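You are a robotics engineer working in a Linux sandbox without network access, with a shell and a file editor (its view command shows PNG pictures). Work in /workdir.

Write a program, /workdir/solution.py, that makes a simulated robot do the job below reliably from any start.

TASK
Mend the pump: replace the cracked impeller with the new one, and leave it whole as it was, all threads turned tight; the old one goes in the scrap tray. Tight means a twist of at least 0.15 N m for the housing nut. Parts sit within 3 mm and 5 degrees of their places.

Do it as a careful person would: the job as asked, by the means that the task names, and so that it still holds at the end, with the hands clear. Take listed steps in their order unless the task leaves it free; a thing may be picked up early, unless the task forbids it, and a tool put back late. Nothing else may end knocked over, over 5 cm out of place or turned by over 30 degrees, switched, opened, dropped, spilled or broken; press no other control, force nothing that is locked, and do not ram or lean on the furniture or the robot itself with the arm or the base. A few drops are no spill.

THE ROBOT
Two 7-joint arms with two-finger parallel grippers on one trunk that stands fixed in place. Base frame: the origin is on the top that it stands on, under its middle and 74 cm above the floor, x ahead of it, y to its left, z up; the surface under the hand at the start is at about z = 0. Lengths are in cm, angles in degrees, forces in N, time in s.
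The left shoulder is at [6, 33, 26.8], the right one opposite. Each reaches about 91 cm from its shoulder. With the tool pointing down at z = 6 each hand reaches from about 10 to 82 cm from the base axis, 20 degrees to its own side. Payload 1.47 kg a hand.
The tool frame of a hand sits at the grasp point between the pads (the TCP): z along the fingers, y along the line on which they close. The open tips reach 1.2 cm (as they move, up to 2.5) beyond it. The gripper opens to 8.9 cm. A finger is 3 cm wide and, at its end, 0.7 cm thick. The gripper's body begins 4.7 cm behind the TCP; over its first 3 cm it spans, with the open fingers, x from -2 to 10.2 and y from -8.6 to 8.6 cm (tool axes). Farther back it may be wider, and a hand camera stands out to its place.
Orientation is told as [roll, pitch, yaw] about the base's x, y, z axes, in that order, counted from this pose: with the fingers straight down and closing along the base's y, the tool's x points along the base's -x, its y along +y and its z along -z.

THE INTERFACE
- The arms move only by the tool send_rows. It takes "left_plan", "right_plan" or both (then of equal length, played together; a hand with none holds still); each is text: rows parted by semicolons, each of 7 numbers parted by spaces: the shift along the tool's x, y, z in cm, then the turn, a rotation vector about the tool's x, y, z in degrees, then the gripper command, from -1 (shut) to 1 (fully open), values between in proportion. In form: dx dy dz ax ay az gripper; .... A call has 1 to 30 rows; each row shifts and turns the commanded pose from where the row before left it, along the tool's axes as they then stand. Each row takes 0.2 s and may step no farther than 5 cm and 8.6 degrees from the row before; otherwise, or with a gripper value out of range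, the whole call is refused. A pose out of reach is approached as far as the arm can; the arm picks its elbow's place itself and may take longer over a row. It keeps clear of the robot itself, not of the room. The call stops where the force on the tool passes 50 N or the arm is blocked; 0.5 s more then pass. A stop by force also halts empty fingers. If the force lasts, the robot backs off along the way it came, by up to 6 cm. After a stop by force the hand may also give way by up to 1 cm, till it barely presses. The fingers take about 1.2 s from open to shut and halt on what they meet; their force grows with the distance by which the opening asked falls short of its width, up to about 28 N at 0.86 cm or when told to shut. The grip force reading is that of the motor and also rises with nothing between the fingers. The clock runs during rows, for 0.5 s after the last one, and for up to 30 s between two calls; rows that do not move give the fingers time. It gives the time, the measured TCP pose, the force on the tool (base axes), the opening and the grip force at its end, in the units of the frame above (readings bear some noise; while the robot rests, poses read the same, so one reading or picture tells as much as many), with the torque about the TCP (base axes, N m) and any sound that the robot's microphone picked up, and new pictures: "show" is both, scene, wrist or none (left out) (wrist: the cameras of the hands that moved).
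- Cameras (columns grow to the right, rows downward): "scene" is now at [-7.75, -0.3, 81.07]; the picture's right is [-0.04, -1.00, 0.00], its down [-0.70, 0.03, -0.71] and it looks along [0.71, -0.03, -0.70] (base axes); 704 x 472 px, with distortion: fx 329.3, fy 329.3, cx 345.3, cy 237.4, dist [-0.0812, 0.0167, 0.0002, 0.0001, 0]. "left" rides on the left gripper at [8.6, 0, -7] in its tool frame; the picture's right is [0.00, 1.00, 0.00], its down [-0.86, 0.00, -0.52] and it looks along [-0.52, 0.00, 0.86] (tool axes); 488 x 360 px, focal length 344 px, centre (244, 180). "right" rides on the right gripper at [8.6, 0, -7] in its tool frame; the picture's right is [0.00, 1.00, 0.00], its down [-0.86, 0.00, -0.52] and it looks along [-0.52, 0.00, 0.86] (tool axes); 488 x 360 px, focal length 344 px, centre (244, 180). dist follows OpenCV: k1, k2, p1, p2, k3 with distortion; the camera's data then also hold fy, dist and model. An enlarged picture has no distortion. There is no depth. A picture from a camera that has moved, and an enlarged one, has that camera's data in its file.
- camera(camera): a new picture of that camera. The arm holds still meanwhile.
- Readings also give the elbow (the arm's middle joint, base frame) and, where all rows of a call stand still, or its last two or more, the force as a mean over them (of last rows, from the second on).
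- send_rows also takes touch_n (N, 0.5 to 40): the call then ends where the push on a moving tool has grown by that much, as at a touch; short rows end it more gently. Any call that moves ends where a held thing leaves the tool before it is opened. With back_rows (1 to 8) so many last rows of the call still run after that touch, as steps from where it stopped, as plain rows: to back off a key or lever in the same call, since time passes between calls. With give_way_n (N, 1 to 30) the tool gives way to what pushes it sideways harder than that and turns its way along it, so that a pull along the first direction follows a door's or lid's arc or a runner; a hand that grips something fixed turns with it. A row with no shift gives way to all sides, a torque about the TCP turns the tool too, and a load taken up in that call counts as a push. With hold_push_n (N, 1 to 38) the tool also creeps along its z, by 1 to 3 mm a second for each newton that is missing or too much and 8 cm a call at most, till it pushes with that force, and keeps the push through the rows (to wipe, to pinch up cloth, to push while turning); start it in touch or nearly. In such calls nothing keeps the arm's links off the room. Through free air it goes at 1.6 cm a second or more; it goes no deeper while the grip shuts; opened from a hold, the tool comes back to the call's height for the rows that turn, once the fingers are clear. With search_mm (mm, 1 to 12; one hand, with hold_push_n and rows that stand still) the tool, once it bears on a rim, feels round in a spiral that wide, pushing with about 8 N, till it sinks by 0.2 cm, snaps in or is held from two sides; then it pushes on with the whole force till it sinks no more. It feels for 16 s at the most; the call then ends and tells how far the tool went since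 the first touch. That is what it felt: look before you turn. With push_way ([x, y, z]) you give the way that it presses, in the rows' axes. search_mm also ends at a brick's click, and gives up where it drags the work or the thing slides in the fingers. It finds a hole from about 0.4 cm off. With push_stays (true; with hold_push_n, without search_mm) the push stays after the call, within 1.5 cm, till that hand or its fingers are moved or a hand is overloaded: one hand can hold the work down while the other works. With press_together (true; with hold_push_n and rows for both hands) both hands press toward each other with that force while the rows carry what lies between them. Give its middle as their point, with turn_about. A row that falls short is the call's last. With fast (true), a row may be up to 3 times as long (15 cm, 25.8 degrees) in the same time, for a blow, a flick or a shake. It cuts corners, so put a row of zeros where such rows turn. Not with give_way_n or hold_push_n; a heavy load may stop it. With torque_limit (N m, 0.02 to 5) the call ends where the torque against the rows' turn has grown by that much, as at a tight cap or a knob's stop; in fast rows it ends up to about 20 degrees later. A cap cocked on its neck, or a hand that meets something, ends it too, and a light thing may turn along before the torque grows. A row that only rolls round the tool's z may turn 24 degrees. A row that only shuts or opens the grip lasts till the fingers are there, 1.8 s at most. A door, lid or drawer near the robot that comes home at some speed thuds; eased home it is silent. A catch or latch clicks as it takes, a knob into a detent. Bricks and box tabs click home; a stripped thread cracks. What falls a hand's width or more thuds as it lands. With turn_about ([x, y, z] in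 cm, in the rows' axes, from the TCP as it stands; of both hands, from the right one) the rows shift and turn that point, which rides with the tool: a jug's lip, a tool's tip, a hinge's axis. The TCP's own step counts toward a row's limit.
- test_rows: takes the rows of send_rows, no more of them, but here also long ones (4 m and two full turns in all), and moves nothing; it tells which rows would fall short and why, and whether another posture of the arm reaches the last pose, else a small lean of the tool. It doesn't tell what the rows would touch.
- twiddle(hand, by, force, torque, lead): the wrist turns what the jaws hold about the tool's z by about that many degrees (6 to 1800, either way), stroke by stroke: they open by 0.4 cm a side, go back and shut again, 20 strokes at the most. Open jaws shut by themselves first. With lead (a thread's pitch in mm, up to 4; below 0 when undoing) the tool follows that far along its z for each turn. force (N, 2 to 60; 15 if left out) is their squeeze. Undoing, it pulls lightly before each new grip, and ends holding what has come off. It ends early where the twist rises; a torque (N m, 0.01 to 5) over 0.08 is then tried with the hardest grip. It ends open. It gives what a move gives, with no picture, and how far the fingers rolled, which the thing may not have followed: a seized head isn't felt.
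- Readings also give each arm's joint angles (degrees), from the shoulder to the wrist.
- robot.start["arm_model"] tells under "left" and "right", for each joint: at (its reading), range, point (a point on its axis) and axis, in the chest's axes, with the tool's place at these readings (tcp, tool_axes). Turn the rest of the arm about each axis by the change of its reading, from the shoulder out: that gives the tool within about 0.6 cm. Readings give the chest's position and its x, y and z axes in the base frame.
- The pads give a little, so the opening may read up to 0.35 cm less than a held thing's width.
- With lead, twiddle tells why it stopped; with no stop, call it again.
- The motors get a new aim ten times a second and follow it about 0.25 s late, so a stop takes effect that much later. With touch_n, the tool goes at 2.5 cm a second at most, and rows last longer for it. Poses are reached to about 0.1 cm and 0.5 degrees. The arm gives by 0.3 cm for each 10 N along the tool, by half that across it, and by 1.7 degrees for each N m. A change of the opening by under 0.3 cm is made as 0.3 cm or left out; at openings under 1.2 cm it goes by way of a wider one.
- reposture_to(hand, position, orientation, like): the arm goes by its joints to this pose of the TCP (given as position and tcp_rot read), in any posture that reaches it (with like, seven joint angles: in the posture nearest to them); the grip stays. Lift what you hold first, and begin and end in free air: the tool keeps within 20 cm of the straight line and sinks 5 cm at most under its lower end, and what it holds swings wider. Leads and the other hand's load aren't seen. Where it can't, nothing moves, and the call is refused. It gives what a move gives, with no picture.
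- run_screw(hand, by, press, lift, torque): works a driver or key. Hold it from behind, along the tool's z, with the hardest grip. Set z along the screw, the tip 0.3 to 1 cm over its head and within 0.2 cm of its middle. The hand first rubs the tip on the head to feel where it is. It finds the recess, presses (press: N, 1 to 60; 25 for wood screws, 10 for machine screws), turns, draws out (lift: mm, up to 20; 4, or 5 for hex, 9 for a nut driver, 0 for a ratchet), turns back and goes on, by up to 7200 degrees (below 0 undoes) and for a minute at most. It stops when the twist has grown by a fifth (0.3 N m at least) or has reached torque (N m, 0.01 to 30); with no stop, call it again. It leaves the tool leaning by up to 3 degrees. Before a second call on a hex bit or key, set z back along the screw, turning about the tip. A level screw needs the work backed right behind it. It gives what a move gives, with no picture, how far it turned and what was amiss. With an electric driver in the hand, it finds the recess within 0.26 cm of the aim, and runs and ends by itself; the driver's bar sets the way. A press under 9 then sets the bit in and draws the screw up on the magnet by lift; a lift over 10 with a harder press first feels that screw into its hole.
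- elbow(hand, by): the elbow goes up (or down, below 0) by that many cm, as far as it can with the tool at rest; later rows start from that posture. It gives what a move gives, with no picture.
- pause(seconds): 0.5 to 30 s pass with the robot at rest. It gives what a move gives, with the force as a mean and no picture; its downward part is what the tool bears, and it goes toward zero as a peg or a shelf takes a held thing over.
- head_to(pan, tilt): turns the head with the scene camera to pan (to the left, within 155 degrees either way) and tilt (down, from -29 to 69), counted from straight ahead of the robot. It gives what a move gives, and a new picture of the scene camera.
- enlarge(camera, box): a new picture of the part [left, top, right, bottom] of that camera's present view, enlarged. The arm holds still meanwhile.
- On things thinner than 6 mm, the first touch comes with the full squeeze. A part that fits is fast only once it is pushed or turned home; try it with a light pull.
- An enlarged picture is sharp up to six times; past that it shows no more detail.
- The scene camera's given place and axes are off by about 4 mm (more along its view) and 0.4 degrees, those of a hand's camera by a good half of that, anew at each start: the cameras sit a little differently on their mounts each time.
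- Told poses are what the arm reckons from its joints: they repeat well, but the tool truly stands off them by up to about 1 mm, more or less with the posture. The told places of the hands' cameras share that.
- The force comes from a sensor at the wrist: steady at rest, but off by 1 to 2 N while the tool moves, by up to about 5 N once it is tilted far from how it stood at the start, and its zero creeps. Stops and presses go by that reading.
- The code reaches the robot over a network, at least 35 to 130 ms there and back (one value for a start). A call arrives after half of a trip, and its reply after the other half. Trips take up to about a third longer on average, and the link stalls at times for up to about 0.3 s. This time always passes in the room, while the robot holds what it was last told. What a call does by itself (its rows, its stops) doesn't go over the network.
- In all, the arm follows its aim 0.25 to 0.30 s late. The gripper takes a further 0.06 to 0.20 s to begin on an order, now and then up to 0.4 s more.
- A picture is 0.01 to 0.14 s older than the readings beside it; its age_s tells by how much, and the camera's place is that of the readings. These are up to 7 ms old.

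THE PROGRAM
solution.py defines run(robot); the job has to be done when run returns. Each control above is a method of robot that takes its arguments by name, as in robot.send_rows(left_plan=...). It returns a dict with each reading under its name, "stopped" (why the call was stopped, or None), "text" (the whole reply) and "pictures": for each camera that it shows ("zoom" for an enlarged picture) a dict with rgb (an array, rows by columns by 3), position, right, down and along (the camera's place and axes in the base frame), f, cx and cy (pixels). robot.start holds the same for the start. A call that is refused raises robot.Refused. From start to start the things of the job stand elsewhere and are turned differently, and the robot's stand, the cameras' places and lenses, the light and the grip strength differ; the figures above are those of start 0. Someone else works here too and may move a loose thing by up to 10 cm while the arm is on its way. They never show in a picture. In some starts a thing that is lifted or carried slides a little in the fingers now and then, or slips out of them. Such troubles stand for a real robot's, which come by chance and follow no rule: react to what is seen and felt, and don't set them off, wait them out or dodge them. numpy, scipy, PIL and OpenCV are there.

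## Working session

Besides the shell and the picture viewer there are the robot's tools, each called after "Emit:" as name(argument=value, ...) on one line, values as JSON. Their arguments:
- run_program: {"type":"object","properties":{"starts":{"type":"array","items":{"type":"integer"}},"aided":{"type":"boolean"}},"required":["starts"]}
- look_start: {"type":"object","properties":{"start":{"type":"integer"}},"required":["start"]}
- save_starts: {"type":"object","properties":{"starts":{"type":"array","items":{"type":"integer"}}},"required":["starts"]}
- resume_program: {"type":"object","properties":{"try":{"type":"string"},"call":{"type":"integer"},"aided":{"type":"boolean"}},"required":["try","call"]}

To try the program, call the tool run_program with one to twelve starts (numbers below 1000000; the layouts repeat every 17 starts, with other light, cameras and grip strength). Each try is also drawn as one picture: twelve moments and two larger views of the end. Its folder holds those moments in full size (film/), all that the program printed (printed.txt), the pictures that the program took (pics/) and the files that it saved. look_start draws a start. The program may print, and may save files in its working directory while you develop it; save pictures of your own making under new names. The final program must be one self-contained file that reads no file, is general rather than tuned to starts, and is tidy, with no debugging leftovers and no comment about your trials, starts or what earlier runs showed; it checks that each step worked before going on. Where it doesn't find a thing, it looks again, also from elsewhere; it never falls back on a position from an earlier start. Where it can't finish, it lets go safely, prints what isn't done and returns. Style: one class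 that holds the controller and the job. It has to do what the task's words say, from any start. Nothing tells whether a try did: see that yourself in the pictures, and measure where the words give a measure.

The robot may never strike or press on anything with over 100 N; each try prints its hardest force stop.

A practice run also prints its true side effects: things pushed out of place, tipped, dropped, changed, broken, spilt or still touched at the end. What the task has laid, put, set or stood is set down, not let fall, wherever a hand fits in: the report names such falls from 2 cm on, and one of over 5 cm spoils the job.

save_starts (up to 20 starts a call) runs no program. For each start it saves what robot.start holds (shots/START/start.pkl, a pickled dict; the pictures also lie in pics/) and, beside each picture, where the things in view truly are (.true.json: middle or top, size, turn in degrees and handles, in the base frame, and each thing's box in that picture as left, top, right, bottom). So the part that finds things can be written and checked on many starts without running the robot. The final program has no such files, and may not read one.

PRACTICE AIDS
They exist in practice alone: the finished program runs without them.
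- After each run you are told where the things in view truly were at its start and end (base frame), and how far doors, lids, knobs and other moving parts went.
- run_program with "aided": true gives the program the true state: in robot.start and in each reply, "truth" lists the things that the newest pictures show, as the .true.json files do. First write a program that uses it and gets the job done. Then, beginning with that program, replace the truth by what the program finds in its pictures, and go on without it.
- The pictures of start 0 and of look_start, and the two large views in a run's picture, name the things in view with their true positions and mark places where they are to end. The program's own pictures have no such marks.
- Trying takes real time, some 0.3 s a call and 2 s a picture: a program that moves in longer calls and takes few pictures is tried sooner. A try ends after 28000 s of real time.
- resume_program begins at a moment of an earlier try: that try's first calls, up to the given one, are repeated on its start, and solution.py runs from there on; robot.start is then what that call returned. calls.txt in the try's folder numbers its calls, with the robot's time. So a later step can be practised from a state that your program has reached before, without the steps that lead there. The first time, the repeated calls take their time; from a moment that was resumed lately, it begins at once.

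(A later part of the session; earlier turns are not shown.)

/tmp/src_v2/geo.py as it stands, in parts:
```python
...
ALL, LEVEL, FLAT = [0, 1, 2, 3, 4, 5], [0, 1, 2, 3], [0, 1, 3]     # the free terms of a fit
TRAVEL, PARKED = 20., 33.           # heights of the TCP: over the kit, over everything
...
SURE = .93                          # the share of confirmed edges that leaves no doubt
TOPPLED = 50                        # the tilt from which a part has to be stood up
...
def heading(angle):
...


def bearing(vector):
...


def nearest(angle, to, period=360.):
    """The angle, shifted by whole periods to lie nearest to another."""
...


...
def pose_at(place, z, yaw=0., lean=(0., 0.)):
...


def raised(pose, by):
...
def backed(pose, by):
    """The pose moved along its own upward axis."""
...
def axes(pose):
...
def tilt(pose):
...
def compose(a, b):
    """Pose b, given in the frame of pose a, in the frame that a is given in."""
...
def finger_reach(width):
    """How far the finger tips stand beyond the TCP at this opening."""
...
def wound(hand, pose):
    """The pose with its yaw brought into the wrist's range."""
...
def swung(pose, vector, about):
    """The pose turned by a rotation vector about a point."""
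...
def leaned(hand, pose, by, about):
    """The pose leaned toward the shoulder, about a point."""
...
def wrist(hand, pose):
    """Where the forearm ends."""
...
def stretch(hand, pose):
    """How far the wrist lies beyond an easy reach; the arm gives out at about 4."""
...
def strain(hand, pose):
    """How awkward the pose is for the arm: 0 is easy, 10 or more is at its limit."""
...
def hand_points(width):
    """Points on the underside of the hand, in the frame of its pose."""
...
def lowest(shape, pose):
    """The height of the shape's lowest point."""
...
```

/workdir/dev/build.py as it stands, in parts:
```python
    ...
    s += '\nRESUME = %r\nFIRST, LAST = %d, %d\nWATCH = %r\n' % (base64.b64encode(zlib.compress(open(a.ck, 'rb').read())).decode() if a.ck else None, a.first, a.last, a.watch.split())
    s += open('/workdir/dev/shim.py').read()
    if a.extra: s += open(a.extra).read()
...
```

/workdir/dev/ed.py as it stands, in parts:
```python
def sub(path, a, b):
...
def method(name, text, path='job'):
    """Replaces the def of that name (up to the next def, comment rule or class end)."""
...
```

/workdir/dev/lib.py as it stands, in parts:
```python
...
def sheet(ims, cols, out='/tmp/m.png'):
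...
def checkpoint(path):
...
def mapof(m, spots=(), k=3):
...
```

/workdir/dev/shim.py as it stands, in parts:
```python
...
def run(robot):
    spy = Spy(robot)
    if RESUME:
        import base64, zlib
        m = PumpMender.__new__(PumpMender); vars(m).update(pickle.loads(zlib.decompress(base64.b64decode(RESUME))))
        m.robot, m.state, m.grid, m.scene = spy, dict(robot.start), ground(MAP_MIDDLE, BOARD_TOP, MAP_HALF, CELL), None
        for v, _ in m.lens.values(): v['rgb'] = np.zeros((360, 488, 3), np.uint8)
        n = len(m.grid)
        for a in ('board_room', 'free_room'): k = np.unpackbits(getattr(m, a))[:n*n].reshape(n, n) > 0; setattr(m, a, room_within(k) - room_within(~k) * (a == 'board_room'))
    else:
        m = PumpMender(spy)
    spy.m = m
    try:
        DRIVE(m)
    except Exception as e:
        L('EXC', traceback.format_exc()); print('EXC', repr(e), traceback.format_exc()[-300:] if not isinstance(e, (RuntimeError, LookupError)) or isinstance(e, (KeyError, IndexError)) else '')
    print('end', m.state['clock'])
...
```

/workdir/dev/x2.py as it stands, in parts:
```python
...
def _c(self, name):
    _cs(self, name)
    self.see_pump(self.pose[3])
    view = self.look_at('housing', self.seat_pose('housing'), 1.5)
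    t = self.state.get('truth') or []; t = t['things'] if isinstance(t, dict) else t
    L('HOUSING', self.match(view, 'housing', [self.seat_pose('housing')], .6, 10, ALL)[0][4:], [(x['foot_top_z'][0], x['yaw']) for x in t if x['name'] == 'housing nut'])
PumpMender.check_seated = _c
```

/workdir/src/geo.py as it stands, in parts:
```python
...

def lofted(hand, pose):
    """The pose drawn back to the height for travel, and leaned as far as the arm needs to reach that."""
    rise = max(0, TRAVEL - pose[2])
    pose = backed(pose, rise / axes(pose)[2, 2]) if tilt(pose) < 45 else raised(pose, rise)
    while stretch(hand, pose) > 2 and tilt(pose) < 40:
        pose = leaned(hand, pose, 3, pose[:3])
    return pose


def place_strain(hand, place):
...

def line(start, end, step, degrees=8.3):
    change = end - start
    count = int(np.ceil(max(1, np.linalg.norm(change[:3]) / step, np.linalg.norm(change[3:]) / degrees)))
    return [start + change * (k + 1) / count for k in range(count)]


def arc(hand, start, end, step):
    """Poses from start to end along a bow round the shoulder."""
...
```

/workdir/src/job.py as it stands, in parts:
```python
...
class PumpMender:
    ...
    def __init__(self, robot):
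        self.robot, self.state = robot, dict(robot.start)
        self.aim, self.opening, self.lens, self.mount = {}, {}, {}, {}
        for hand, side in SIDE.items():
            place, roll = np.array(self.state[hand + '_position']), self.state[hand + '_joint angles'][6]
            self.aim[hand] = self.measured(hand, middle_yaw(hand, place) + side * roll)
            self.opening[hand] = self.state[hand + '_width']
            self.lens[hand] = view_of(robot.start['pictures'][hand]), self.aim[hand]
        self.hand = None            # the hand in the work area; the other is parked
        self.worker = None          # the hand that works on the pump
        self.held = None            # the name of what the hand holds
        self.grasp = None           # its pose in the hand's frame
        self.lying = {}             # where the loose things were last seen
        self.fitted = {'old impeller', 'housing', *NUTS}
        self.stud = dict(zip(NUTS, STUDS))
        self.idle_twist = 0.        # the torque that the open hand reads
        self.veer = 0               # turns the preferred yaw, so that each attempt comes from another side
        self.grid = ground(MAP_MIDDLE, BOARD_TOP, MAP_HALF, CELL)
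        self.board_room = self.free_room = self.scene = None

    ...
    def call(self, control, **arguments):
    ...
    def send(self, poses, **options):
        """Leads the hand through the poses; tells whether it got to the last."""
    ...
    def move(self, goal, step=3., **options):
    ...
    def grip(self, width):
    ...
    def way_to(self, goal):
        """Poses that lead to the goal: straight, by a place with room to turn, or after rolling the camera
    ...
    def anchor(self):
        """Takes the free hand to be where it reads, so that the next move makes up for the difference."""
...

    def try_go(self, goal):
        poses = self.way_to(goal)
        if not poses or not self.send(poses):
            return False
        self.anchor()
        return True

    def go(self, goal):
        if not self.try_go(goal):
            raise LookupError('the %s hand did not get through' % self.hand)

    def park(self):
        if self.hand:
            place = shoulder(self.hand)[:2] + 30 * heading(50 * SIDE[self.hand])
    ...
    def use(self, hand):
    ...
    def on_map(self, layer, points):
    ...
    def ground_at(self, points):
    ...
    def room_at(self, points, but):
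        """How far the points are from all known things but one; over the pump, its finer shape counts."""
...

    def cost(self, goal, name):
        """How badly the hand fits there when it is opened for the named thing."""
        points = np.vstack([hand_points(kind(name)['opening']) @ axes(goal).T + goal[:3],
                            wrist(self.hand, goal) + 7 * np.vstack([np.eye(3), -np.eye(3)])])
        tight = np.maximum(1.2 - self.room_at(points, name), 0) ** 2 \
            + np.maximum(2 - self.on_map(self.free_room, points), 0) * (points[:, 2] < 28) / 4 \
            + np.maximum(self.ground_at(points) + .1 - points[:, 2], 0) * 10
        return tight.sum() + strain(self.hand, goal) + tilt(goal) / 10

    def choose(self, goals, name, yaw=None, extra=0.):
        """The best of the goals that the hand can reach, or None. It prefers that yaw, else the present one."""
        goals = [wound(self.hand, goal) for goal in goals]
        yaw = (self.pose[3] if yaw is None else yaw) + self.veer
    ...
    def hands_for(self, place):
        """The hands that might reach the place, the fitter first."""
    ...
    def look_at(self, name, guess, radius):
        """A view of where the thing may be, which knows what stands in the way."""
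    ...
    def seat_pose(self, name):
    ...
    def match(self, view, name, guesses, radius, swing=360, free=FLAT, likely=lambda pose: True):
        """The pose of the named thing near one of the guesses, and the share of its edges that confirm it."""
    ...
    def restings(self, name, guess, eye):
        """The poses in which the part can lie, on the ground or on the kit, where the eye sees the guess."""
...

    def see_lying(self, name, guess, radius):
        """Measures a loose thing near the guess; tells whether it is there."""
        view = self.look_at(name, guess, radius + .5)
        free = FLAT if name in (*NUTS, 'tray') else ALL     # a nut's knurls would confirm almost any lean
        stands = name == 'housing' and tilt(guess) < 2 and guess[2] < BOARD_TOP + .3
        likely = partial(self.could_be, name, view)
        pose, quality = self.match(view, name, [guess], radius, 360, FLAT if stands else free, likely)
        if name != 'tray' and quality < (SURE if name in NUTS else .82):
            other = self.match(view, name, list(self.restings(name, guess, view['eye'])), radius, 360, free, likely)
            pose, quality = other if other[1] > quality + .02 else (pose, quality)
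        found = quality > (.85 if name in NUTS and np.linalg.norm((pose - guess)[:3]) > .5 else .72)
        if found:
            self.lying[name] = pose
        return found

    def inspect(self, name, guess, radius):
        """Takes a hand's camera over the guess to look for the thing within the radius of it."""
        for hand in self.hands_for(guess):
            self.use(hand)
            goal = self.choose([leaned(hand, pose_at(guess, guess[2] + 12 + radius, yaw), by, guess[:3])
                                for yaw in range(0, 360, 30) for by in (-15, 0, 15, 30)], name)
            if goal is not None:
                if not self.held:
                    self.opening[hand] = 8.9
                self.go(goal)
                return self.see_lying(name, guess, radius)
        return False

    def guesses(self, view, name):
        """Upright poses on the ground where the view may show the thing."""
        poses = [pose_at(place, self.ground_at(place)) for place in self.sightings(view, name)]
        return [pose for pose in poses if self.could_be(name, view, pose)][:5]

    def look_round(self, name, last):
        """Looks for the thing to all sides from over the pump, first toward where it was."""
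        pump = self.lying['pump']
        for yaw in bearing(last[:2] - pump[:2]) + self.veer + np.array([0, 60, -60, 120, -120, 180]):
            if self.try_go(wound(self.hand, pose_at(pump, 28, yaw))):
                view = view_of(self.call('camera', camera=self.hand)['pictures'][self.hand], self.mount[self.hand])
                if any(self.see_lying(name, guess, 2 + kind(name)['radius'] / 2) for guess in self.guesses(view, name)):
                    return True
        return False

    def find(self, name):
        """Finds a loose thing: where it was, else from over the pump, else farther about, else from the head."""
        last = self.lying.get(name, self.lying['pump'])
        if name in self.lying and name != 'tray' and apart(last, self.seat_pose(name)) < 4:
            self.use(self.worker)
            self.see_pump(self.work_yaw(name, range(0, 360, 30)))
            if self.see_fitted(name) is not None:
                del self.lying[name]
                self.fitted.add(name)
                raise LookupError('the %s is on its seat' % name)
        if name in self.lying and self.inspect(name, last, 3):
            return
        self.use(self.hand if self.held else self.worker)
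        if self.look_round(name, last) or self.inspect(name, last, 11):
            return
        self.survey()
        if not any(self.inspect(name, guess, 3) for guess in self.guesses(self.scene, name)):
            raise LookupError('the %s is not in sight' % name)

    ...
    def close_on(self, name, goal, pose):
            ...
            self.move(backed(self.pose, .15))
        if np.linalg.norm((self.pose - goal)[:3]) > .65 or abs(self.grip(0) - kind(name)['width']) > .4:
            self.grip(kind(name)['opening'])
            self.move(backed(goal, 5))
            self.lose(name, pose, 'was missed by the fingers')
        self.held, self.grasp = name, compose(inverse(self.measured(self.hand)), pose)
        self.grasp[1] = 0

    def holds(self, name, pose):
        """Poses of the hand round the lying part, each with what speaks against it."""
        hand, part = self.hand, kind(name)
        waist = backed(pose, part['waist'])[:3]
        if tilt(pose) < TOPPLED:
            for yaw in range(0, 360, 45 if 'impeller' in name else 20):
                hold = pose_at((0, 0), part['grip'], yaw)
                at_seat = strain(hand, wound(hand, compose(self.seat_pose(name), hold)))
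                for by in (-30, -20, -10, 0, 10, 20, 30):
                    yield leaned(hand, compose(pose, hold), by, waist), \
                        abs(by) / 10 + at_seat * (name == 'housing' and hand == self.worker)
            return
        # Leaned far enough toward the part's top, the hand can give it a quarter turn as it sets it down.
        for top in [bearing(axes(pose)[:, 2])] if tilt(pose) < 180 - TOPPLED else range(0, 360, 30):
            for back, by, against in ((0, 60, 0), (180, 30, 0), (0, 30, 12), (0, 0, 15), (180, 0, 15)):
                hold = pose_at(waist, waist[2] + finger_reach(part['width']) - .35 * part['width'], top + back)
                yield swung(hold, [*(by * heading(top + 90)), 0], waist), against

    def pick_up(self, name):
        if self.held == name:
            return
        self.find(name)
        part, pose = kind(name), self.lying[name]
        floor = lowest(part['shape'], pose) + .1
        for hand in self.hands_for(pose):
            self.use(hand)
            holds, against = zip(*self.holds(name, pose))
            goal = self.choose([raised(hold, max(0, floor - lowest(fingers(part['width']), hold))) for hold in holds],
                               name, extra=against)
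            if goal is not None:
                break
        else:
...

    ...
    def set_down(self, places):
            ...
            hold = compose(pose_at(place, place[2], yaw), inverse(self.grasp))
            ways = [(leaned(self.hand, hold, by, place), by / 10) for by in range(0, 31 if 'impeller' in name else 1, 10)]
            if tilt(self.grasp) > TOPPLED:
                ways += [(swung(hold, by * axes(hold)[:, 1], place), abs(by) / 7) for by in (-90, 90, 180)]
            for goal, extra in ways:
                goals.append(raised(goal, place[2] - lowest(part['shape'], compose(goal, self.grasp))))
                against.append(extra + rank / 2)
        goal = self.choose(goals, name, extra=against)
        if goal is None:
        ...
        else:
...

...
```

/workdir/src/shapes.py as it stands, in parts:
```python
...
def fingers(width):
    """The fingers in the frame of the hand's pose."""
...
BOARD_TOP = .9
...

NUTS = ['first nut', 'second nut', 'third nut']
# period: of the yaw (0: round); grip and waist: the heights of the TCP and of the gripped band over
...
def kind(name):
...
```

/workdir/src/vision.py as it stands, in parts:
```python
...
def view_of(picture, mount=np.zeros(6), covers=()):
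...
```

```bash
cd /workdir && for s in 133 ; do echo "=== $s"; python3 dev/rec.py runs/029_start$s | grep -v "send\|> pick_up" | cut -c1-130 | sed 's/first nut //; s/housing nut//; s/ [0-9.]*s n / n/' | head -60; done; for s in 123 126 128 129 131; do echo -n "$s: "; grep -h "TRUTH" runs/029_start$s/log.txt | tr ';' '\n' | grep "nut" | grep -v "11.5\]" | sed 's/.*\[\(.*\), \([0-9.]*\)\] \(t[0-9]*\).*/\2\3/' | tr '\n' ' '; echo; done
```

```text
=== 133
DROP [ 33.76 -11.99 18.13 234.7 -50.1 15.73]
  T  [37.6, -8.4, 2.0] t90 y142.0
PRINT To take off the first nut: the slipped out of the fingers.
goal [30.54 -9.95 13.7 60. 0. 0. ] cost 0.0
   match 13 r 0.6 [ 31.05 -10.37 10.56 -1.36 3.64 -2.2 ] q 0.60 n4
goal [ 33.71 -12.02 15.9 0. 0. 0. ] cost 0.0
   match 14 r 3 [ 33.71 -12.02 0.9 234.7 0. 0. ] q 0.00 n1
   match 15 r 3 [ 33.2 -10.55 11.31 237.75 -29. -57.05] q 0.61 n170
> look_round first nut
   match 16 r 2.6 [37.21 -8.1 0.9 -2.77 0. 0. ] q 0.69 n1
   match 17 r 2.6 [ 38.05 -7.53 2. 5.31 71.83 -54.22] q 0.93 n68
goal [ 37.27 -8.57 3.79 232.95 0. 0. ] cost 0.017
   match 18 r 1 [ 38.19 -7.6 2. 4.49 71.05 -55.24] q 0.98 n1
> set_down
  T  [37.6, -8.4, 5.0] t90 y143.0
   match 19 r 0.8 [ 38.16 -7.59 5.11 8.66 73.24 -55.54] q 0.96 n3
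goal [ 37.1 -10.02 3.74 134.07 1.56 1.14] cost 0.215
== step 2 fetch call 128
goal [ 37.96 -11. 17.03 120. 0. 0. ] cost 0.0
  T  [37.3, -10.3, 2.0] t90 y44.0
   match 20 r 3 [ 37.93 -10.92 2.03 -89.39 -63.65 -63.37] q 0.95 n1
goal [ 37.01 -10. 3.83 134.87 0. 0. ] cost 0.045
   match 21 r 1 [ 37.96 -10.94 2.03 -90.19 -64.53 -62.47] q 0.90 n1
   match 22 r 1 [ 37.95 -10.92 2. -98.09 -64.48 -62.79] q 0.89 n34
  T  [37.3, -10.2, 5.0] t90 y45.0
   match 23 r 0.8 [ 37.91 -10.92 5.08 -88.79 -66.21 -63.75] q 0.97 n3
> set_down
   match 24 r 0.8 [ 37.9 -10.9 5.05 -85.91 -66.21 -63.77] q 0.97 n3
goal [ 37.2 -10.13 3.86 129.82 1.98 0.64] cost 0.229
goal [ 38.03 -10.93 17.03 120. 0. 0. ] cost 0.0
  T  [37.4, -10.2, 2.0] t90 y40.0
   match 25 r 3 [ 37.96 -10.95 2.03 -90.38 -68.95 -57.71] q 0.94 n1
goal [ 37.13 -9.96 3.82 129.93 0. 0. ] cost 0.076
   match 26 r 1 [ 38. -10.92 2.03 -90.87 -69.44 -57.12] q 0.97 n1
  T  [37.4, -10.2, 5.0] t90 y40.0
   match 27 r 0.8 [ 37.95 -10.94 5.04 -87.96 -70.87 -58.1 ] q 0.98 n3
> set_down
  T  [37.4, -10.2, 4.9] t90 y40.0
   match 28 r 0.8 [ 37.97 -10.95 5.03 -83.75 -70.63 -58.55] q 0.95 n3
goal [ 37.29 -9.91 3.85 123.41 1.59 0.76] cost 0.302
goal [ 37.99 -10.96 17.01 120. 0. 0. ] cost 0.0
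  T  [37.5, -10.1, 2.0] t90 y33.0
   match 29 r 3 [ 37.96 -10.89 2.01 -90.97 -75.92 -48.61] q 0.91 n1
   match 30 r 3 [ 37.96 -10.88 2. -89.83 -75.75 -48.6 ] q 0.93 n53
goal [ 37.26 -9.79 3.8 122.63 0. 0. ] cost 0.669
   match 31 r 1 [ 37.97 -10.87 2.01 -91.1 -76.02 -48.44] q 0.96 n1
  T  [37.5, -10.1, 5.0] t90 y32.0
   match 32 r 0.8 [ 37.92 -10.92 5.03 -89.45 -77.4 -49.15] q 0.95 n3
> set_down
  T  [37.5, -10.1, 5.0] t90 y33.0
   match 33 r 0.8 [ 37.92 -10.92 5.02 -85.48 -77.26 -49.39] q 0.98 n3
goal [ 36.67 -10.9 3.81 178.07 0.07 1.89] cost 0.19
goal [ 37.94 -11.02 17. 120. 0. 0. ] cost 0.0
  T  [36.9, -11.0, 2.0] t90 y88.0
   match 34 r 3 [ 37.88 -11. 2. -29.61 -2.42 -90.06] q 0.93 n1
   match 35 r 3 [ 37.84 -10.96 2. -32.6 4.21 -89.9 ] q 0.81 n68
goal [ 36.58 -10.97 3.79 178.46 0. 0. ] cost 0.0
   match 36 r 1 [ 37.87 -10.95 2. -30.99 -4.58 -89.98] q 0.91 n1
   match 37 r 1 [ 37.86 -10.95 2. -37.74 -4.45 -89.89] q 0.91 n34
  T  [36.9, -10.9, 5.0] t90 y88.0
123: 13.3t0 2.0t90 5.0t90 1.9t0 4.9t1 
126: 13.3t0 1.9t0 4.9t1 1.9t0 4.9t0 
128: 13.3t1 2.0t90 5.0t90 1.9t0 4.8t0 
129: 13.3t0 1.9t0 4.8t0 1.9t0 4.9t0 
131: 13.3t1 1.9t180 5.0t180 2.0t90 5.0t90 5.0t90 1.9t0 1.9t0 4.9t0 
```

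```bash
cd /workdir && ls runs/029_start132/film | head -14 | tr '\n' ' '; cat > /tmp/f.py <<'E'
exec(open('dev/lib.py').read())
import glob
F=sorted(glob.glob('runs/029_start132/film/*'))
ims=[np.array(Image.open(F[k]).convert('RGB').resize((528,354))) for k in (0,8,11)]
m=checkpoint('runs/029_start132/ck01.pkl'); ims.append(mapof(m,[(50.7,-10.3)],2))
sheet(ims,2)
E
python3 /tmp/f.py; grep -n "send" runs/029_start132/log.txt | sed -n '52,60p' | cut -c1-220
```

```text
00_0s.png 01_19s.png 02_33s.png 03_55s.png 04_71s.png 05_85s.png 06_102s.png 07_116s.png 08_139s.png 09_167s.png 10_188s.png 11_217s.png 78:   79 send 120.9 l [35.62, -10.09, 14.22] [0.0, -0.1, -90.5] F [-1.3, 0.2, -1.2] Tz 0.03 w 2.15 j7 138.5 foot 0.52 {'touch_n': 6} ['stopped in row 4 (left hand): TOUCH']
79:   80 send 121.7 l [35.62, -10.09, 14.22] [0.0, -0.1, -90.6] F [-2.5, -1.4, -0.5] Tz 0.01 w 2.15 j7 138.3 foot 0.52  
80:   81 send 123.0 l [35.73, -9.97, 14.23] [0.0, -0.1, -90.6] F [-0.5, -0.2, 0.0] Tz 0.01 w 3.17 j7 138.2   
81:   82 send 123.8 l [35.59, -10.11, 14.23] [0.0, -0.1, -90.6] F [-0.2, 0.2, -0.2] Tz 0.0 w 3.17 j7 138.3   
82:   83 send 127.0 l [35.61, -10.15, 14.25] [0.3, 0.0, -20.7] F [-0.2, 0.2, -0.1] Tz 0.0 w 3.17 j7 -142.8   
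83:   84 send 128.2 l [35.58, -10.08, 14.22] [0.3, 0.0, -20.2] F [-0.4, -1.0, -0.2] Tz 0.0 w 2.28 j7 -142.4 foot 0.52  
84:   85 send 131.4 l [35.62, -10.09, 14.24] [0.0, 0.1, -90.3] F [-0.8, 1.3, 0.5] Tz 0.01 w 2.28 j7 138.8 foot 0.54  
85:   86 send 133.7 l [35.61, -10.07, 15.44] [0.0, 0.0, -90.5] F [-0.4, -0.2, -0.1] Tz 0.0 w 2.28 j7 139.1 foot 1.74 {'touch_n': 6} 
94:   90 send 136.6 l [44.01, -10.98, 10.91] [0.1, -0.1, -89.6] F [-0.4, -0.2, -0.3] Tz 0.01 w 2.28 j7 129.3 foot -2.76  
```

View /tmp/m.png

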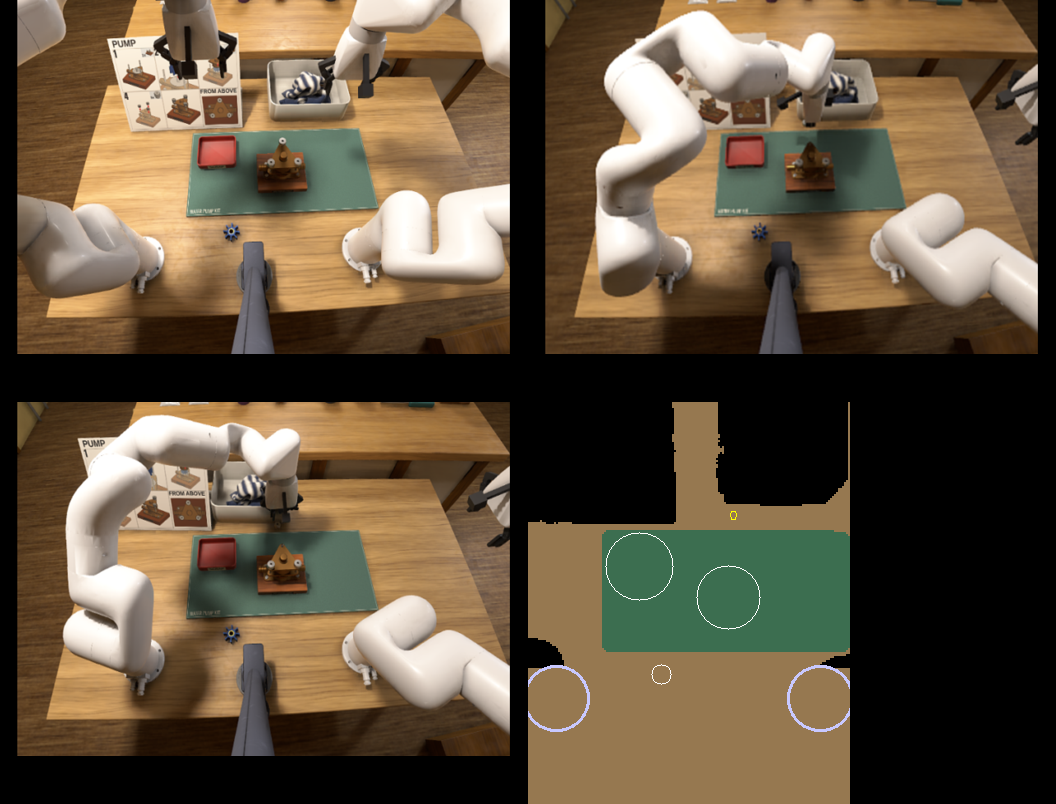

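```bash
cd /workdir && python3 - <<'E'
exec(open('dev/ed.py').read())
method('line', '''
def line(start, end, step, degrees=8.3):
    change = end - start
    angle = np.linalg.norm(change[3:]) * (1 + max(0, tilt(start) - 5, tilt(end) - 5) / 200)
    count = int(np.ceil(max(1, np.linalg.norm(change[:3]) / step, angle / degrees)))
    return [start + change * (k + 1) / count for k in range(count)]
''', 'geo')
method('lofted', '''
def lofted(hand, pose):
    """The pose drawn back to the height for travel, and leaned as far as the arm needs to reach that."""
    rise = max(0, TRAVEL - pose[2])
    pose = backed(pose, rise / axes(pose)[2, 2]) if tilt(pose) < 45 else raised(pose, rise + 3 * (rise > 0))
    while stretch(hand, pose) > 2 and tilt(pose) < 40:
        pose = leaned(hand, pose, 3, pose[:3])
    return pose
''', 'geo')
method('try_go', '''
    def try_go(self, goal):
        """Takes the hand to the goal, feeling its way down; tells whether it got there."""
        poses = self.way_to(goal)
        if not poses:
            return False
        high = max((k + 1 for k, pose in enumerate(poses) if pose[2] > TRAVEL - .1), default=0)
        if not (self.send(poses[:high]) and self.send(poses[high:], touch_n=12)):
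            self.snags.append(goal)
            return False
        self.anchor()
        return True
''')
sub('job', "        self.veer = 0 ", "        self.snags = []             # poses that a hand did not get to\n        self.veer = 0 ")
method('cost', '''
    def cost(self, goal, name):
        """How badly the hand fits there when it is opened for the named thing."""
        points = np.vstack([hand_points(kind(name)['opening']) @ axes(goal).T + goal[:3],
                            wrist(self.hand, goal) + 7 * np.vstack([np.eye(3), -np.eye(3)])])
        margin = np.interp(points[:, 2], [0, 4, 11, 14, 27, 28], [2, 5, 5, 2, 2, 0])
        tight = np.maximum(1.2 - self.room_at(points, name), 0) ** 2 \\
            + np.maximum(margin - self.on_map(self.free_room, points), 0) / 4 \\
            + np.maximum(self.ground_at(points) + .1 - points[:, 2], 0) * 10
        snags = sum(np.linalg.norm((goal - snag) / [4, 4, 9, 30, 12, 12]) < 1 for snag in self.snags)
        return tight.sum() + strain(self.hand, goal) + tilt(goal) / 10 + 4 * snags
''')
method('see_lying', '''
    def match_lying(self, name, guess, radius):
        """The pose of a loose thing near the guess, and the share of its edges that confirm it."""
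        view = self.look_at(name, guess, radius + .5)
        free = FLAT if name in (*NUTS, 'tray') else ALL     # a nut's knurls would confirm almost any lean
        stands = name == 'housing' and tilt(guess) < 2 and guess[2] < BOARD_TOP + .3
        likely = partial(self.could_be, name, view)
        best = self.match(view, name, [guess], radius, 360, FLAT if stands else free, likely)
        if name == 'tray' or best[1] > (SURE if name in NUTS else .82):
            return best
        other = self.match(view, name, list(self.restings(name, guess, view['eye'])), radius, 360, free, likely)
        return other if other[1] > best[1] + .02 else best

    def see_lying(self, name, guess, radius):
        """Measures a loose thing near the guess; tells whether it is there."""
        pose, quality = self.match_lying(name, guess, radius)
        strayed = name in NUTS and np.linalg.norm((pose - self.lying[name])[:3]) > .5
        if quality < (.85 if strayed else .72):
            return False
        self.lying[name] = pose
        return True
''')
method('inspect', '''
    def inspect(self, name, guess, radius):
        """Takes a hand's camera over the guess to look for the thing within the radius of it, from two sides."""
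        for hand in self.hands_for(guess):
            self.use(hand)
            goals = [leaned(hand, pose_at(guess, guess[2] + 12 + radius, yaw), by, guess[:3])
                     for yaw in range(0, 360, 30) for by in (-15, 0, 15, 30)]
            for looks in range(3):
                goal = self.choose(goals, name) if looks < 2 else None
                if goal is None:
                    break
                if not self.held:
                    self.opening[hand] = 8.9
                self.go(goal)
                if self.see_lying(name, guess, radius):
                    return True
                goals = [other for other in goals if abs(nearest(other[3] - goal[3], 0)) > 100]
            if looks:
                break
        return False
''')
method('look_round', '''
    def look_round(self, name, last):
        """Looks for the thing to all sides from over the pump, first toward where it was."""
        pump, radius = self.lying['pump'], 2 + kind(name)['radius'] / 2
        for yaw in bearing(last[:2] - pump[:2]) + self.veer + np.array([0, 60, -60, 120, -120, 180]):
            self.use(self.hand if self.held else self.worker)
            if self.try_go(wound(self.hand, pose_at(pump, 28, yaw))):
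                view = view_of(self.call('camera', camera=self.hand)['pictures'][self.hand], self.mount[self.hand])
                found = [self.match_lying(name, guess, radius) for guess in self.guesses(view, name)]
                found.sort(key=lambda item: -item[1])
                if any(quality > .7 and self.inspect(name, pose, 2) for pose, quality in found):
                    return True
        return False
''')
sub('job', '''        self.use(self.hand if self.held else self.worker)
        if self.look_round''', '''        if self.look_round''')
sub('job', '''            self.grip(kind(name)['opening'])
            self.move(backed(goal, 5))
''', '''            self.grip(kind(name)['opening'])
            self.move(backed(goal, 5))
            self.snags.append(goal)
''')
method('holds', '''
    def holds(self, name, pose):
        """Poses of the hand round the lying part, each with what speaks against it."""
        hand, part, holds = self.hand, kind(name), []
        waist, floor = backed(pose, part['waist'])[:3], lowest(part['shape'], pose) + .1
        if tilt(pose) < TOPPLED:
            for yaw in range(0, 360, 45 if 'impeller' in name else 20):
                hold = pose_at((0, 0), part['grip'], yaw)
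                at_seat = strain(hand, wound(hand, compose(self.seat_pose(name), hold)))
                holds += [(leaned(hand, compose(pose, hold), by, waist),
                           abs(by) / 10 + at_seat * (name == 'housing' and hand == self.worker))
                          for by in range(-30, 31, 10)]
        else:
            # Leaned far enough toward the part's top, the hand can give it a quarter turn as it sets it down.
            shy = 10 + abs(self.veer) / 20
            for top in [bearing(axes(pose)[:, 2])] if tilt(pose) < 180 - TOPPLED else range(0, 360, 30):
                for back, by in ((0, 60), (180, 30), (0, 30), (0, 0), (180, 0), (0, -30), (180, -30)):
                    hold = pose_at(waist, waist[2] + finger_reach(part['width']) - .35 * part['width'], top + back)
                    holds.append((swung(hold, [*(by * heading(top + 90)), 0], waist), shy * (by + back / 6 < 60)))
        return [(wound(hand, raised(hold, max(0, floor - lowest(fingers(part['width']), hold)))), against)
                for hold, against in holds]
''')
sub('job', '''        floor = lowest(part['shape'], pose) + .1
        for hand in self.hands_for(pose):
            self.use(hand)
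            holds, against = zip(*self.holds(name, pose))
            goal = self.choose([raised(hold, max(0, floor - lowest(fingers(part['width']), hold))) for hold in holds],
                               name, extra=against)
''', '''        for hand in self.hands_for(pose):
            self.use(hand)
            holds, against = zip(*self.holds(name, pose))
            goal = self.choose(holds, name, extra=against)
''')
sub('job', '''            ways = [(leaned(self.hand, hold, by, place), by / 10) for by in range(0, 31 if 'impeller' in name else 1, 10)]
            if tilt(self.grasp) > TOPPLED:
                ways += [(swung(hold, by * axes(hold)[:, 1], place), abs(by) / 7) for by in (-90, 90, 180)]
            for goal, extra in ways:
                goals.append(raised(goal, place[2] - lowest(part['shape'], compose(goal, self.grasp))))
                against.append(extra + rank / 2)
''', '''            ways = [leaned(self.hand, hold, by, place) for by in ((0, 10, 20, 30) if 'impeller' in name else (0,))]
            if tilt(self.grasp) > TOPPLED:
                ways += [swung(hold, by * axes(hold)[:, 1], place) for by in (-90, 90)]
            for goal in ways:
                goal = raised(goal, place[2] - lowest(part['shape'], compose(goal, self.grasp)))
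                rest = compose(goal, self.grasp)
                again = tilt(rest) > TOPPLED and min(self.cost(way, name) + more for way, more in self.holds(name, rest))
                goals.append(goal)
                against.append(tilt(rest) / 10 + again + rank / 2)
''')
s=open('dev/shim.py').read()
s=s.replace("    spy.m = m\n","    spy.m = m; vars(m).setdefault('snags', [])\n")
open('dev/shim.py','w').write(s)
E
sed -n '/def choose/,/def hands_for/p' src/job.py
```

```text
    def choose(self, goals, name, yaw=None, extra=0.):
        """The best of the goals that the hand can reach, or None. It prefers that yaw, else the present one."""
        goals = [wound(self.hand, goal) for goal in goals]
        yaw = (self.pose[3] if yaw is None else yaw) + self.veer
        costs = np.array([self.cost(goal, name) + abs(goal[3] - yaw) / 300 for goal in goals])
        ranked = [goals[k] for k in np.argsort(costs + extra) if costs[k] < 25]
        return next((goal for goal in ranked[:10] + ranked[10:100:6] if self.way_to(goal)), None)

    def hands_for(self, place):
```

```bash
cd /workdir && python3 - <<'E'
exec(open('dev/ed.py').read())
method('inspect', '''
    def inspect(self, name, guess, radius, avoid=None):
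        """Takes a hand's camera over the guess to look for the thing within the radius; if need be, from
        a second side, away from the yaw of the first."""
        yaws = range(0, 360, 30) if avoid is None else avoid + np.arange(120, 241, 30)
        for hand in self.hands_for(guess):
            self.use(hand)
            goal = self.choose([leaned(hand, pose_at(guess, guess[2] + 12 + radius, yaw), by, guess[:3])
                                for yaw in yaws for by in (-15, 0, 15, 30)], name)
            if goal is not None:
                if not self.held:
                    self.opening[hand] = 8.9
                self.go(goal)
                return self.see_lying(name, guess, radius) \\
                    or avoid is None and self.inspect(name, guess, radius, goal[3])
        return False
''')
sub('job', '''            shy = 10 + abs(self.veer) / 20
''', '''            righting, plain = [(0, 60), (180, 30)], list(product((0, 180), (0, -30)))
''')
sub('job', '''                for back, by in ((0, 60), (180, 30), (0, 30), (0, 0), (180, 0), (0, -30), (180, -30)):
''', '''                for back, by in righting + plain:
''')
sub('job', '''                    holds.append((swung(hold, [*(by * heading(top + 90)), 0], waist), shy * (by + back / 6 < 60)))
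''', '''                    holds.append((swung(hold, [*(by * heading(top + 90)), 0], waist),
                                  (10 + abs(self.veer) / 20) * ((back, by) in plain)))
''')
sub('job', "for by in (-90, 90)]", "for by in (-90, 90, 180)]")
sub('job', '''                again = tilt(rest) > TOPPLED and min(self.cost(way, name) + more for way, more in self.holds(name, rest))
''', '''                again = TOPPLED < tilt(rest) < 180 - TOPPLED \\
                    and min(self.cost(way, name) + more for way, more in self.holds(name, rest))
''')
E
sed -i 's/"> look_round/"> look_round/' dev/rec.py; python3 dev/build.py --extra /tmp/x.py
```

```text
(no output)
```

Emit:
run_program(starts=[123,130,131,132,133], aided=true)

```text
start 123: the program ran to its end; ended at 349 s after 261 calls; force stops 0; side effects: none; picture: runs/030_start123/film.png
truly, at the start (base frame, cm): impeller middle [75.5, 13.1, 1.7], turned -140.0 degrees; pump housing middle [60.0, -2.2, 9.9], turned -180.0 degrees; housing nut middle [60.0, -5.6, 11.5], turned -180.0 degrees; housing nut middle [64.0, 1.3, 11.5], turned -180.0 degrees; housing nut middle [56.0, 1.3, 11.5], turned -180.0 degrees; scrap tray top [81.5, -9.0, 1.3], turned 180.0 degrees; striped t-shirt middle [47.0, -31.8, 3.9], its own corners (two of the hem, then the upper outer ends) [[46.5, -39.9, 0.6], [44.7, -32.3, 0.5], [56.8, -30.2, 0.5], [39.7, -37.9, 0.7]], the middle of its top edge [52.3, -22.8, 0.5], 17% lying open; white washing basket middle [48.0, -32.7, 4.5], turned 180.0 degrees; water pump body middle [60.0, -1.0, 6.4], turned 180.0 degrees; water pump kit board middle [60.0, -3.0, 0.5], turned 180.0 degrees
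truly, at the end (base frame, cm): impeller middle [75.5, 13.1, 1.7], turned -140.0 degrees; pump housing middle [60.0, -2.2, 9.9], turned -180.0 degrees; housing nut middle [59.2, -9.0, 2.0], turned -156.0 degrees; housing nut middle [64.0, 1.3, 11.5], turned -180.0 degrees; housing nut middle [56.0, 1.3, 11.5], turned -180.0 degrees; scrap tray top [81.5, -9.0, 1.3], turned -180.0 degrees; water pump body middle [60.0, -1.0, 6.4], turned -180.0 degrees; water pump kit board middle [60.0, -3.0, 0.5], turned -180.0 degrees; scrap tray middle [81.5, -9.0, 2.3], turned -180.0 degrees; striped t-shirt middle [47.0, -31.8, 3.9], its own corners (two of the hem, then the upper outer ends) [[46.5, -39.9, 0.6], [44.7, -32.3, 0.5], [56.8, -30.2, 0.5], [39.7, -37.9, 0.7]], the middle of its top edge [52.3, -22.8, 0.5], 17% lying open; white washing basket middle [48.0, -32.7, 4.5], turned 180.0 degrees; water pump leaflet middle [86.6, -30.8, 13.3], turned -176.0 degrees
To take off the first nut: the first nut slipped out of the fingers.
To take off the first nut: the first nut was missed by the fingers.
To take off the first nut: the first nut was missed by the fingers.
To take off the first nut: the first nut was missed by the fingers.
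To take off the first nut: the first nut was missed by the fingers.
To take off the first nut: the first nut was missed by the fingers.
To take off the first nut: the first nut was missed by the fingers.
To take off the first nut: the first nut was missed by the fingers.
GAVE UP 1
end 349.0

start 130: the program ran to its end; ended at 1323 s after 921 calls; force stops 1, the hardest at 78 N; side effects: none; picture: runs/030_start130/film.png
truly, at the start (base frame, cm): impeller middle [69.4, 13.9, 1.6], turned 109.0 degrees; pump housing middle [60.0, -2.2, 9.9], turned -180.0 degrees; housing nut middle [60.0, -5.6, 11.5], turned -180.0 degrees; housing nut middle [64.0, 1.3, 11.5], turned -180.0 degrees; housing nut middle [56.0, 1.3, 11.5], turned -180.0 degrees; scrap tray top [81.5, -9.0, 1.3], turned 180.0 degrees; striped t-shirt middle [47.0, -31.8, 3.9], its own corners (two of the hem, then the upper outer ends) [[46.5, -39.9, 0.6], [44.7, -32.3, 0.5], [56.8, -30.2, 0.5], [39.7, -37.9, 0.7]], the middle of its top edge [52.3, -22.8, 0.5], 17% lying open; water pump body middle [60.0, -1.0, 6.4], turned 180.0 degrees; white washing basket middle [48.0, -32.7, 4.5], turned 180.0 degrees; water pump kit board middle [60.0, -3.0, 0.5], turned 180.0 degrees
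truly, at the end (base frame, cm): impeller middle [68.7, 15.4, 1.7], turned 109.0 degrees; pump housing middle [59.1, -0.2, 9.9], turned -179.0 degrees; housing nut middle [60.5, -19.1, 1.0], turned 162.0 degrees; housing nut middle [63.0, 3.3, 11.5], turned -179.0 degrees; housing nut middle [55.1, 3.2, 11.5], turned -179.0 degrees; striped t-shirt middle [44.8, -32.1, 3.9], its own corners (two of the hem, then the upper outer ends) [[44.9, -40.2, 0.6], [42.6, -32.7, 0.5], [54.5, -29.8, 0.5], [37.9, -38.7, 0.7]], the middle of its top edge [49.5, -22.7, 0.5], 17% lying open; white washing basket middle [45.9, -32.9, 4.5], turned -176.0 degrees; water pump leaflet middle [73.2, -4.0, 9.9], turned -145.0 degrees; water pump kit board middle [59.1, -1.0, 0.5], turned -179.0 degrees; water pump body middle [59.1, 0.9, 6.4], turned -179.0 degrees; scrap tray middle [76.3, -3.4, 2.3], turned -145.0 degrees
To take off the first nut: the first nut slipped out of the fingers.
To take off the first nut: the right hand did not get through.
To take off the first nut: the first nut slipped out of the fingers.
To take off the first nut: the first nut is not in sight.
To take off the first nut: the right hand did not get through.
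To take off the first nut: the right hand did not get through.
To take off the first nut: the first nut is not in sight.
To take off the first nut: the first nut is not in sight.
GAVE UP 1
end 1323.4

start 131: the program ran to its end; ended at 165 s after 109 calls; force stops 0; side effects: seapump nut0 is still touched; picture: runs/030_start131/film.png
truly, at the start (base frame, cm): impeller middle [26.6, 11.8, 2.0], turned -128.0 degrees; pump housing middle [32.2, -5.0, 9.9], turned -90.0 degrees; housing nut middle [35.6, -5.0, 11.5], turned -90.0 degrees; housing nut middle [28.7, -1.0, 11.5], turned -90.0 degrees; housing nut middle [28.7, -9.0, 11.5], turned -90.0 degrees; scrap tray top [39.0, 16.5, 1.3], turned -90.0 degrees; water pump body middle [31.0, -5.0, 6.4], turned -90.0 degrees; scrap tray middle [39.0, 16.5, 2.3], turned -90.0 degrees; water pump kit board middle [33.0, -5.0, 0.5], turned -90.0 degrees; water pump leaflet middle [60.9, 22.0, 13.3], turned -92.0 degrees; striped t-shirt middle [61.8, -18.0, 3.9], its own corners (two of the hem, then the upper outer ends) [[69.9, -18.5, 0.6], [62.3, -20.3, 0.5], [60.2, -8.2, 0.5], [67.9, -25.3, 0.7]], the middle of its top edge [52.8, -12.7, 0.5], 17% lying open; white washing basket middle [62.7, -17.0, 4.5], turned -90.0 degrees
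truly, at the end (base frame, cm): impeller middle [26.6, 11.8, 2.0], turned -128.0 degrees; pump housing middle [32.2, -5.0, 9.9], turned -90.0 degrees; housing nut middle [44.1, -4.8, 4.8], turned 8.0 degrees; housing nut middle [28.7, -1.0, 11.5], turned -90.0 degrees; housing nut middle [28.7, -9.0, 11.5], turned -90.0 degrees; scrap tray top [39.0, 16.5, 1.3], turned -90.0 degrees; water pump kit board middle [33.0, -5.0, 0.5], turned -90.0 degrees; water pump body middle [31.0, -5.0, 6.4], turned -90.0 degrees; striped t-shirt middle [61.8, -18.0, 3.9], its own corners (two of the hem, then the upper outer ends) [[69.9, -18.5, 0.6], [62.3, -20.3, 0.5], [60.2, -8.2, 0.5], [67.9, -25.3, 0.7]], the middle of its top edge [52.8, -12.7, 0.5], 17% lying open; scrap tray middle [39.0, 16.5, 2.3], turned -90.0 degrees; white washing basket middle [62.7, -17.0, 4.5], turned -90.0 degrees; water pump leaflet middle [60.9, 22.0, 13.3], turned -92.0 degrees
end 164.4

start 132: the program ran to its end; ended at 242 s after 199 calls; force stops 0; side effects: none; picture: runs/030_start132/film.png
truly, at the start (base frame, cm): impeller middle [12.7, 6.5, 1.1], turned -49.0 degrees; pump housing middle [32.2, -10.0, 9.9], turned -90.0 degrees; housing nut middle [35.6, -10.0, 11.5], turned -90.0 degrees; housing nut middle [28.7, -6.0, 11.5], turned -90.0 degrees; housing nut middle [28.7, -14.0, 11.5], turned -90.0 degrees; scrap tray top [39.0, 11.5, 1.3], turned -90.0 degrees; water pump body middle [31.0, -10.0, 6.4], turned -90.0 degrees; water pump kit board middle [33.0, -10.0, 0.5], turned -90.0 degrees; striped t-shirt middle [61.9, -23.0, 3.9], its own corners (two of the hem, then the upper outer ends) [[69.9, -23.4, 0.6], [62.3, -25.3, 0.5], [60.2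, -13.2, 0.5], [67.9, -30.3, 0.7]], the middle of its top edge [52.8, -17.7, 0.5], 17% lying open; scrap tray middle [39.0, 11.5, 2.3], turned -90.0 degrees; white washing basket middle [62.7, -22.0, 4.5], turned -90.0 degrees; water pump leaflet middle [59.6, 23.7, 13.3], turned -90.0 degrees
truly, at the end (base frame, cm): impeller middle [12.7, 6.5, 1.1], turned -49.0 degrees; pump housing middle [32.2, -10.0, 9.9], turned -90.0 degrees; housing nut middle [43.3, -25.2, 2.0], turned 112.0 degrees; housing nut middle [28.7, -6.0, 11.5], turned -90.0 degrees; housing nut middle [28.7, -14.0, 11.5], turned -90.0 degrees; scrap tray top [39.0, 11.5, 1.3], turned -90.0 degrees; striped t-shirt middle [61.9, -23.0, 3.9], its own corners (two of the hem, then the upper outer ends) [[69.9, -23.4, 0.6], [62.3, -25.3, 0.5], [60.2, -13.2, 0.5], [67.9, -30.3, 0.7]], the middle of its top edge [52.8, -17.7, 0.5], 17% lying open; white washing basket middle [62.7, -22.0, 4.5], turned -90.0 degrees; water pump body middle [31.0, -10.0, 6.4], turned -90.0 degrees; water pump kit board middle [33.0, -10.0, 0.5], turned -90.0 degrees; scrap tray middle [39.0, 11.5, 2.3], turned -90.0 degrees
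To take off the first nut: the first nut slipped out of the fingers.
To take off the first nut: the right hand did not get through.
To take off the first nut: the right hand did not get through.
To take off the first nut: the right hand did not get through.
To take off the first nut: the right hand did not get through.
To take off the first nut: the right hand did not get through.
To take off the first nut: the right hand did not get through.
To take off the first nut: the right hand did not get through.
GAVE UP 1
end 241.6

start 133: the program ran to its end; ended at 174 s after 111 calls; force stops 0; side effects: seapump nut0 is still touched; picture: runs/030_start133/film.png
truly, at the start (base frame, cm): impeller middle [9.4, 0.4, 1.1], turned 82.0 degrees; pump housing middle [27.2, -10.0, 9.9], turned -90.0 degrees; housing nut middle [30.6, -10.0, 11.5], turned -90.0 degrees; housing nut middle [23.7, -6.0, 11.5], turned -90.0 degrees; housing nut middle [23.7, -14.0, 11.5], turned -90.0 degrees; scrap tray top [29.9, 8.5, 1.3], turned 57.0 degrees; scrap tray middle [29.9, 8.5, 2.3], turned 57.0 degrees; striped t-shirt middle [56.9, -23.0, 3.9], its own corners (two of the hem, then the upper outer ends) [[64.9, -23.4, 0.6], [57.3, -25.3, 0.5], [55.2, -13.2, 0.5], [62.9, -30.3, 0.7]], the middle of its top edge [47.8, -17.7, 0.5], 17% lying open; water pump body middle [26.0, -10.0, 6.4], turned -90.0 degrees; white washing basket middle [57.7, -22.0, 4.5], turned -90.0 degrees; water pump kit board middle [28.0, -10.0, 0.5], turned -90.0 degrees; water pump leaflet middle [55.5, 20.2, 13.3], turned -88.0 degrees
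truly, at the end (base frame, cm): impeller middle [9.4, 0.4, 1.1], turned 82.0 degrees; pump housing middle [27.2, -10.0, 9.9], turned -90.0 degrees; housing nut middle [38.0, -14.9, 4.8], turned 41.0 degrees; housing nut middle [23.7, -6.0, 11.5], turned -90.0 degrees; housing nut middle [23.7, -14.0, 11.5], turned -90.0 degrees; scrap tray top [29.9, 8.5, 1.3], turned 57.0 degrees; water pump kit board middle [28.0, -10.0, 0.5], turned -90.0 degrees; water pump body middle [26.0, -10.0, 6.4], turned -90.0 degrees; striped t-shirt middle [56.9, -23.0, 3.9], its own corners (two of the hem, then the upper outer ends) [[64.9, -23.4, 0.6], [57.3, -25.3, 0.5], [55.2, -13.2, 0.5], [62.9, -30.3, 0.7]], the middle of its top edge [47.8, -17.7, 0.5], 17% lying open; white washing basket middle [57.7, -22.0, 4.5], turned -90.0 degrees; scrap tray middle [29.9, 8.5, 2.3], turned 57.0 degrees; water pump leaflet middle [55.5, 20.2, 13.3], turned -88.0 degrees
end 173.8
```

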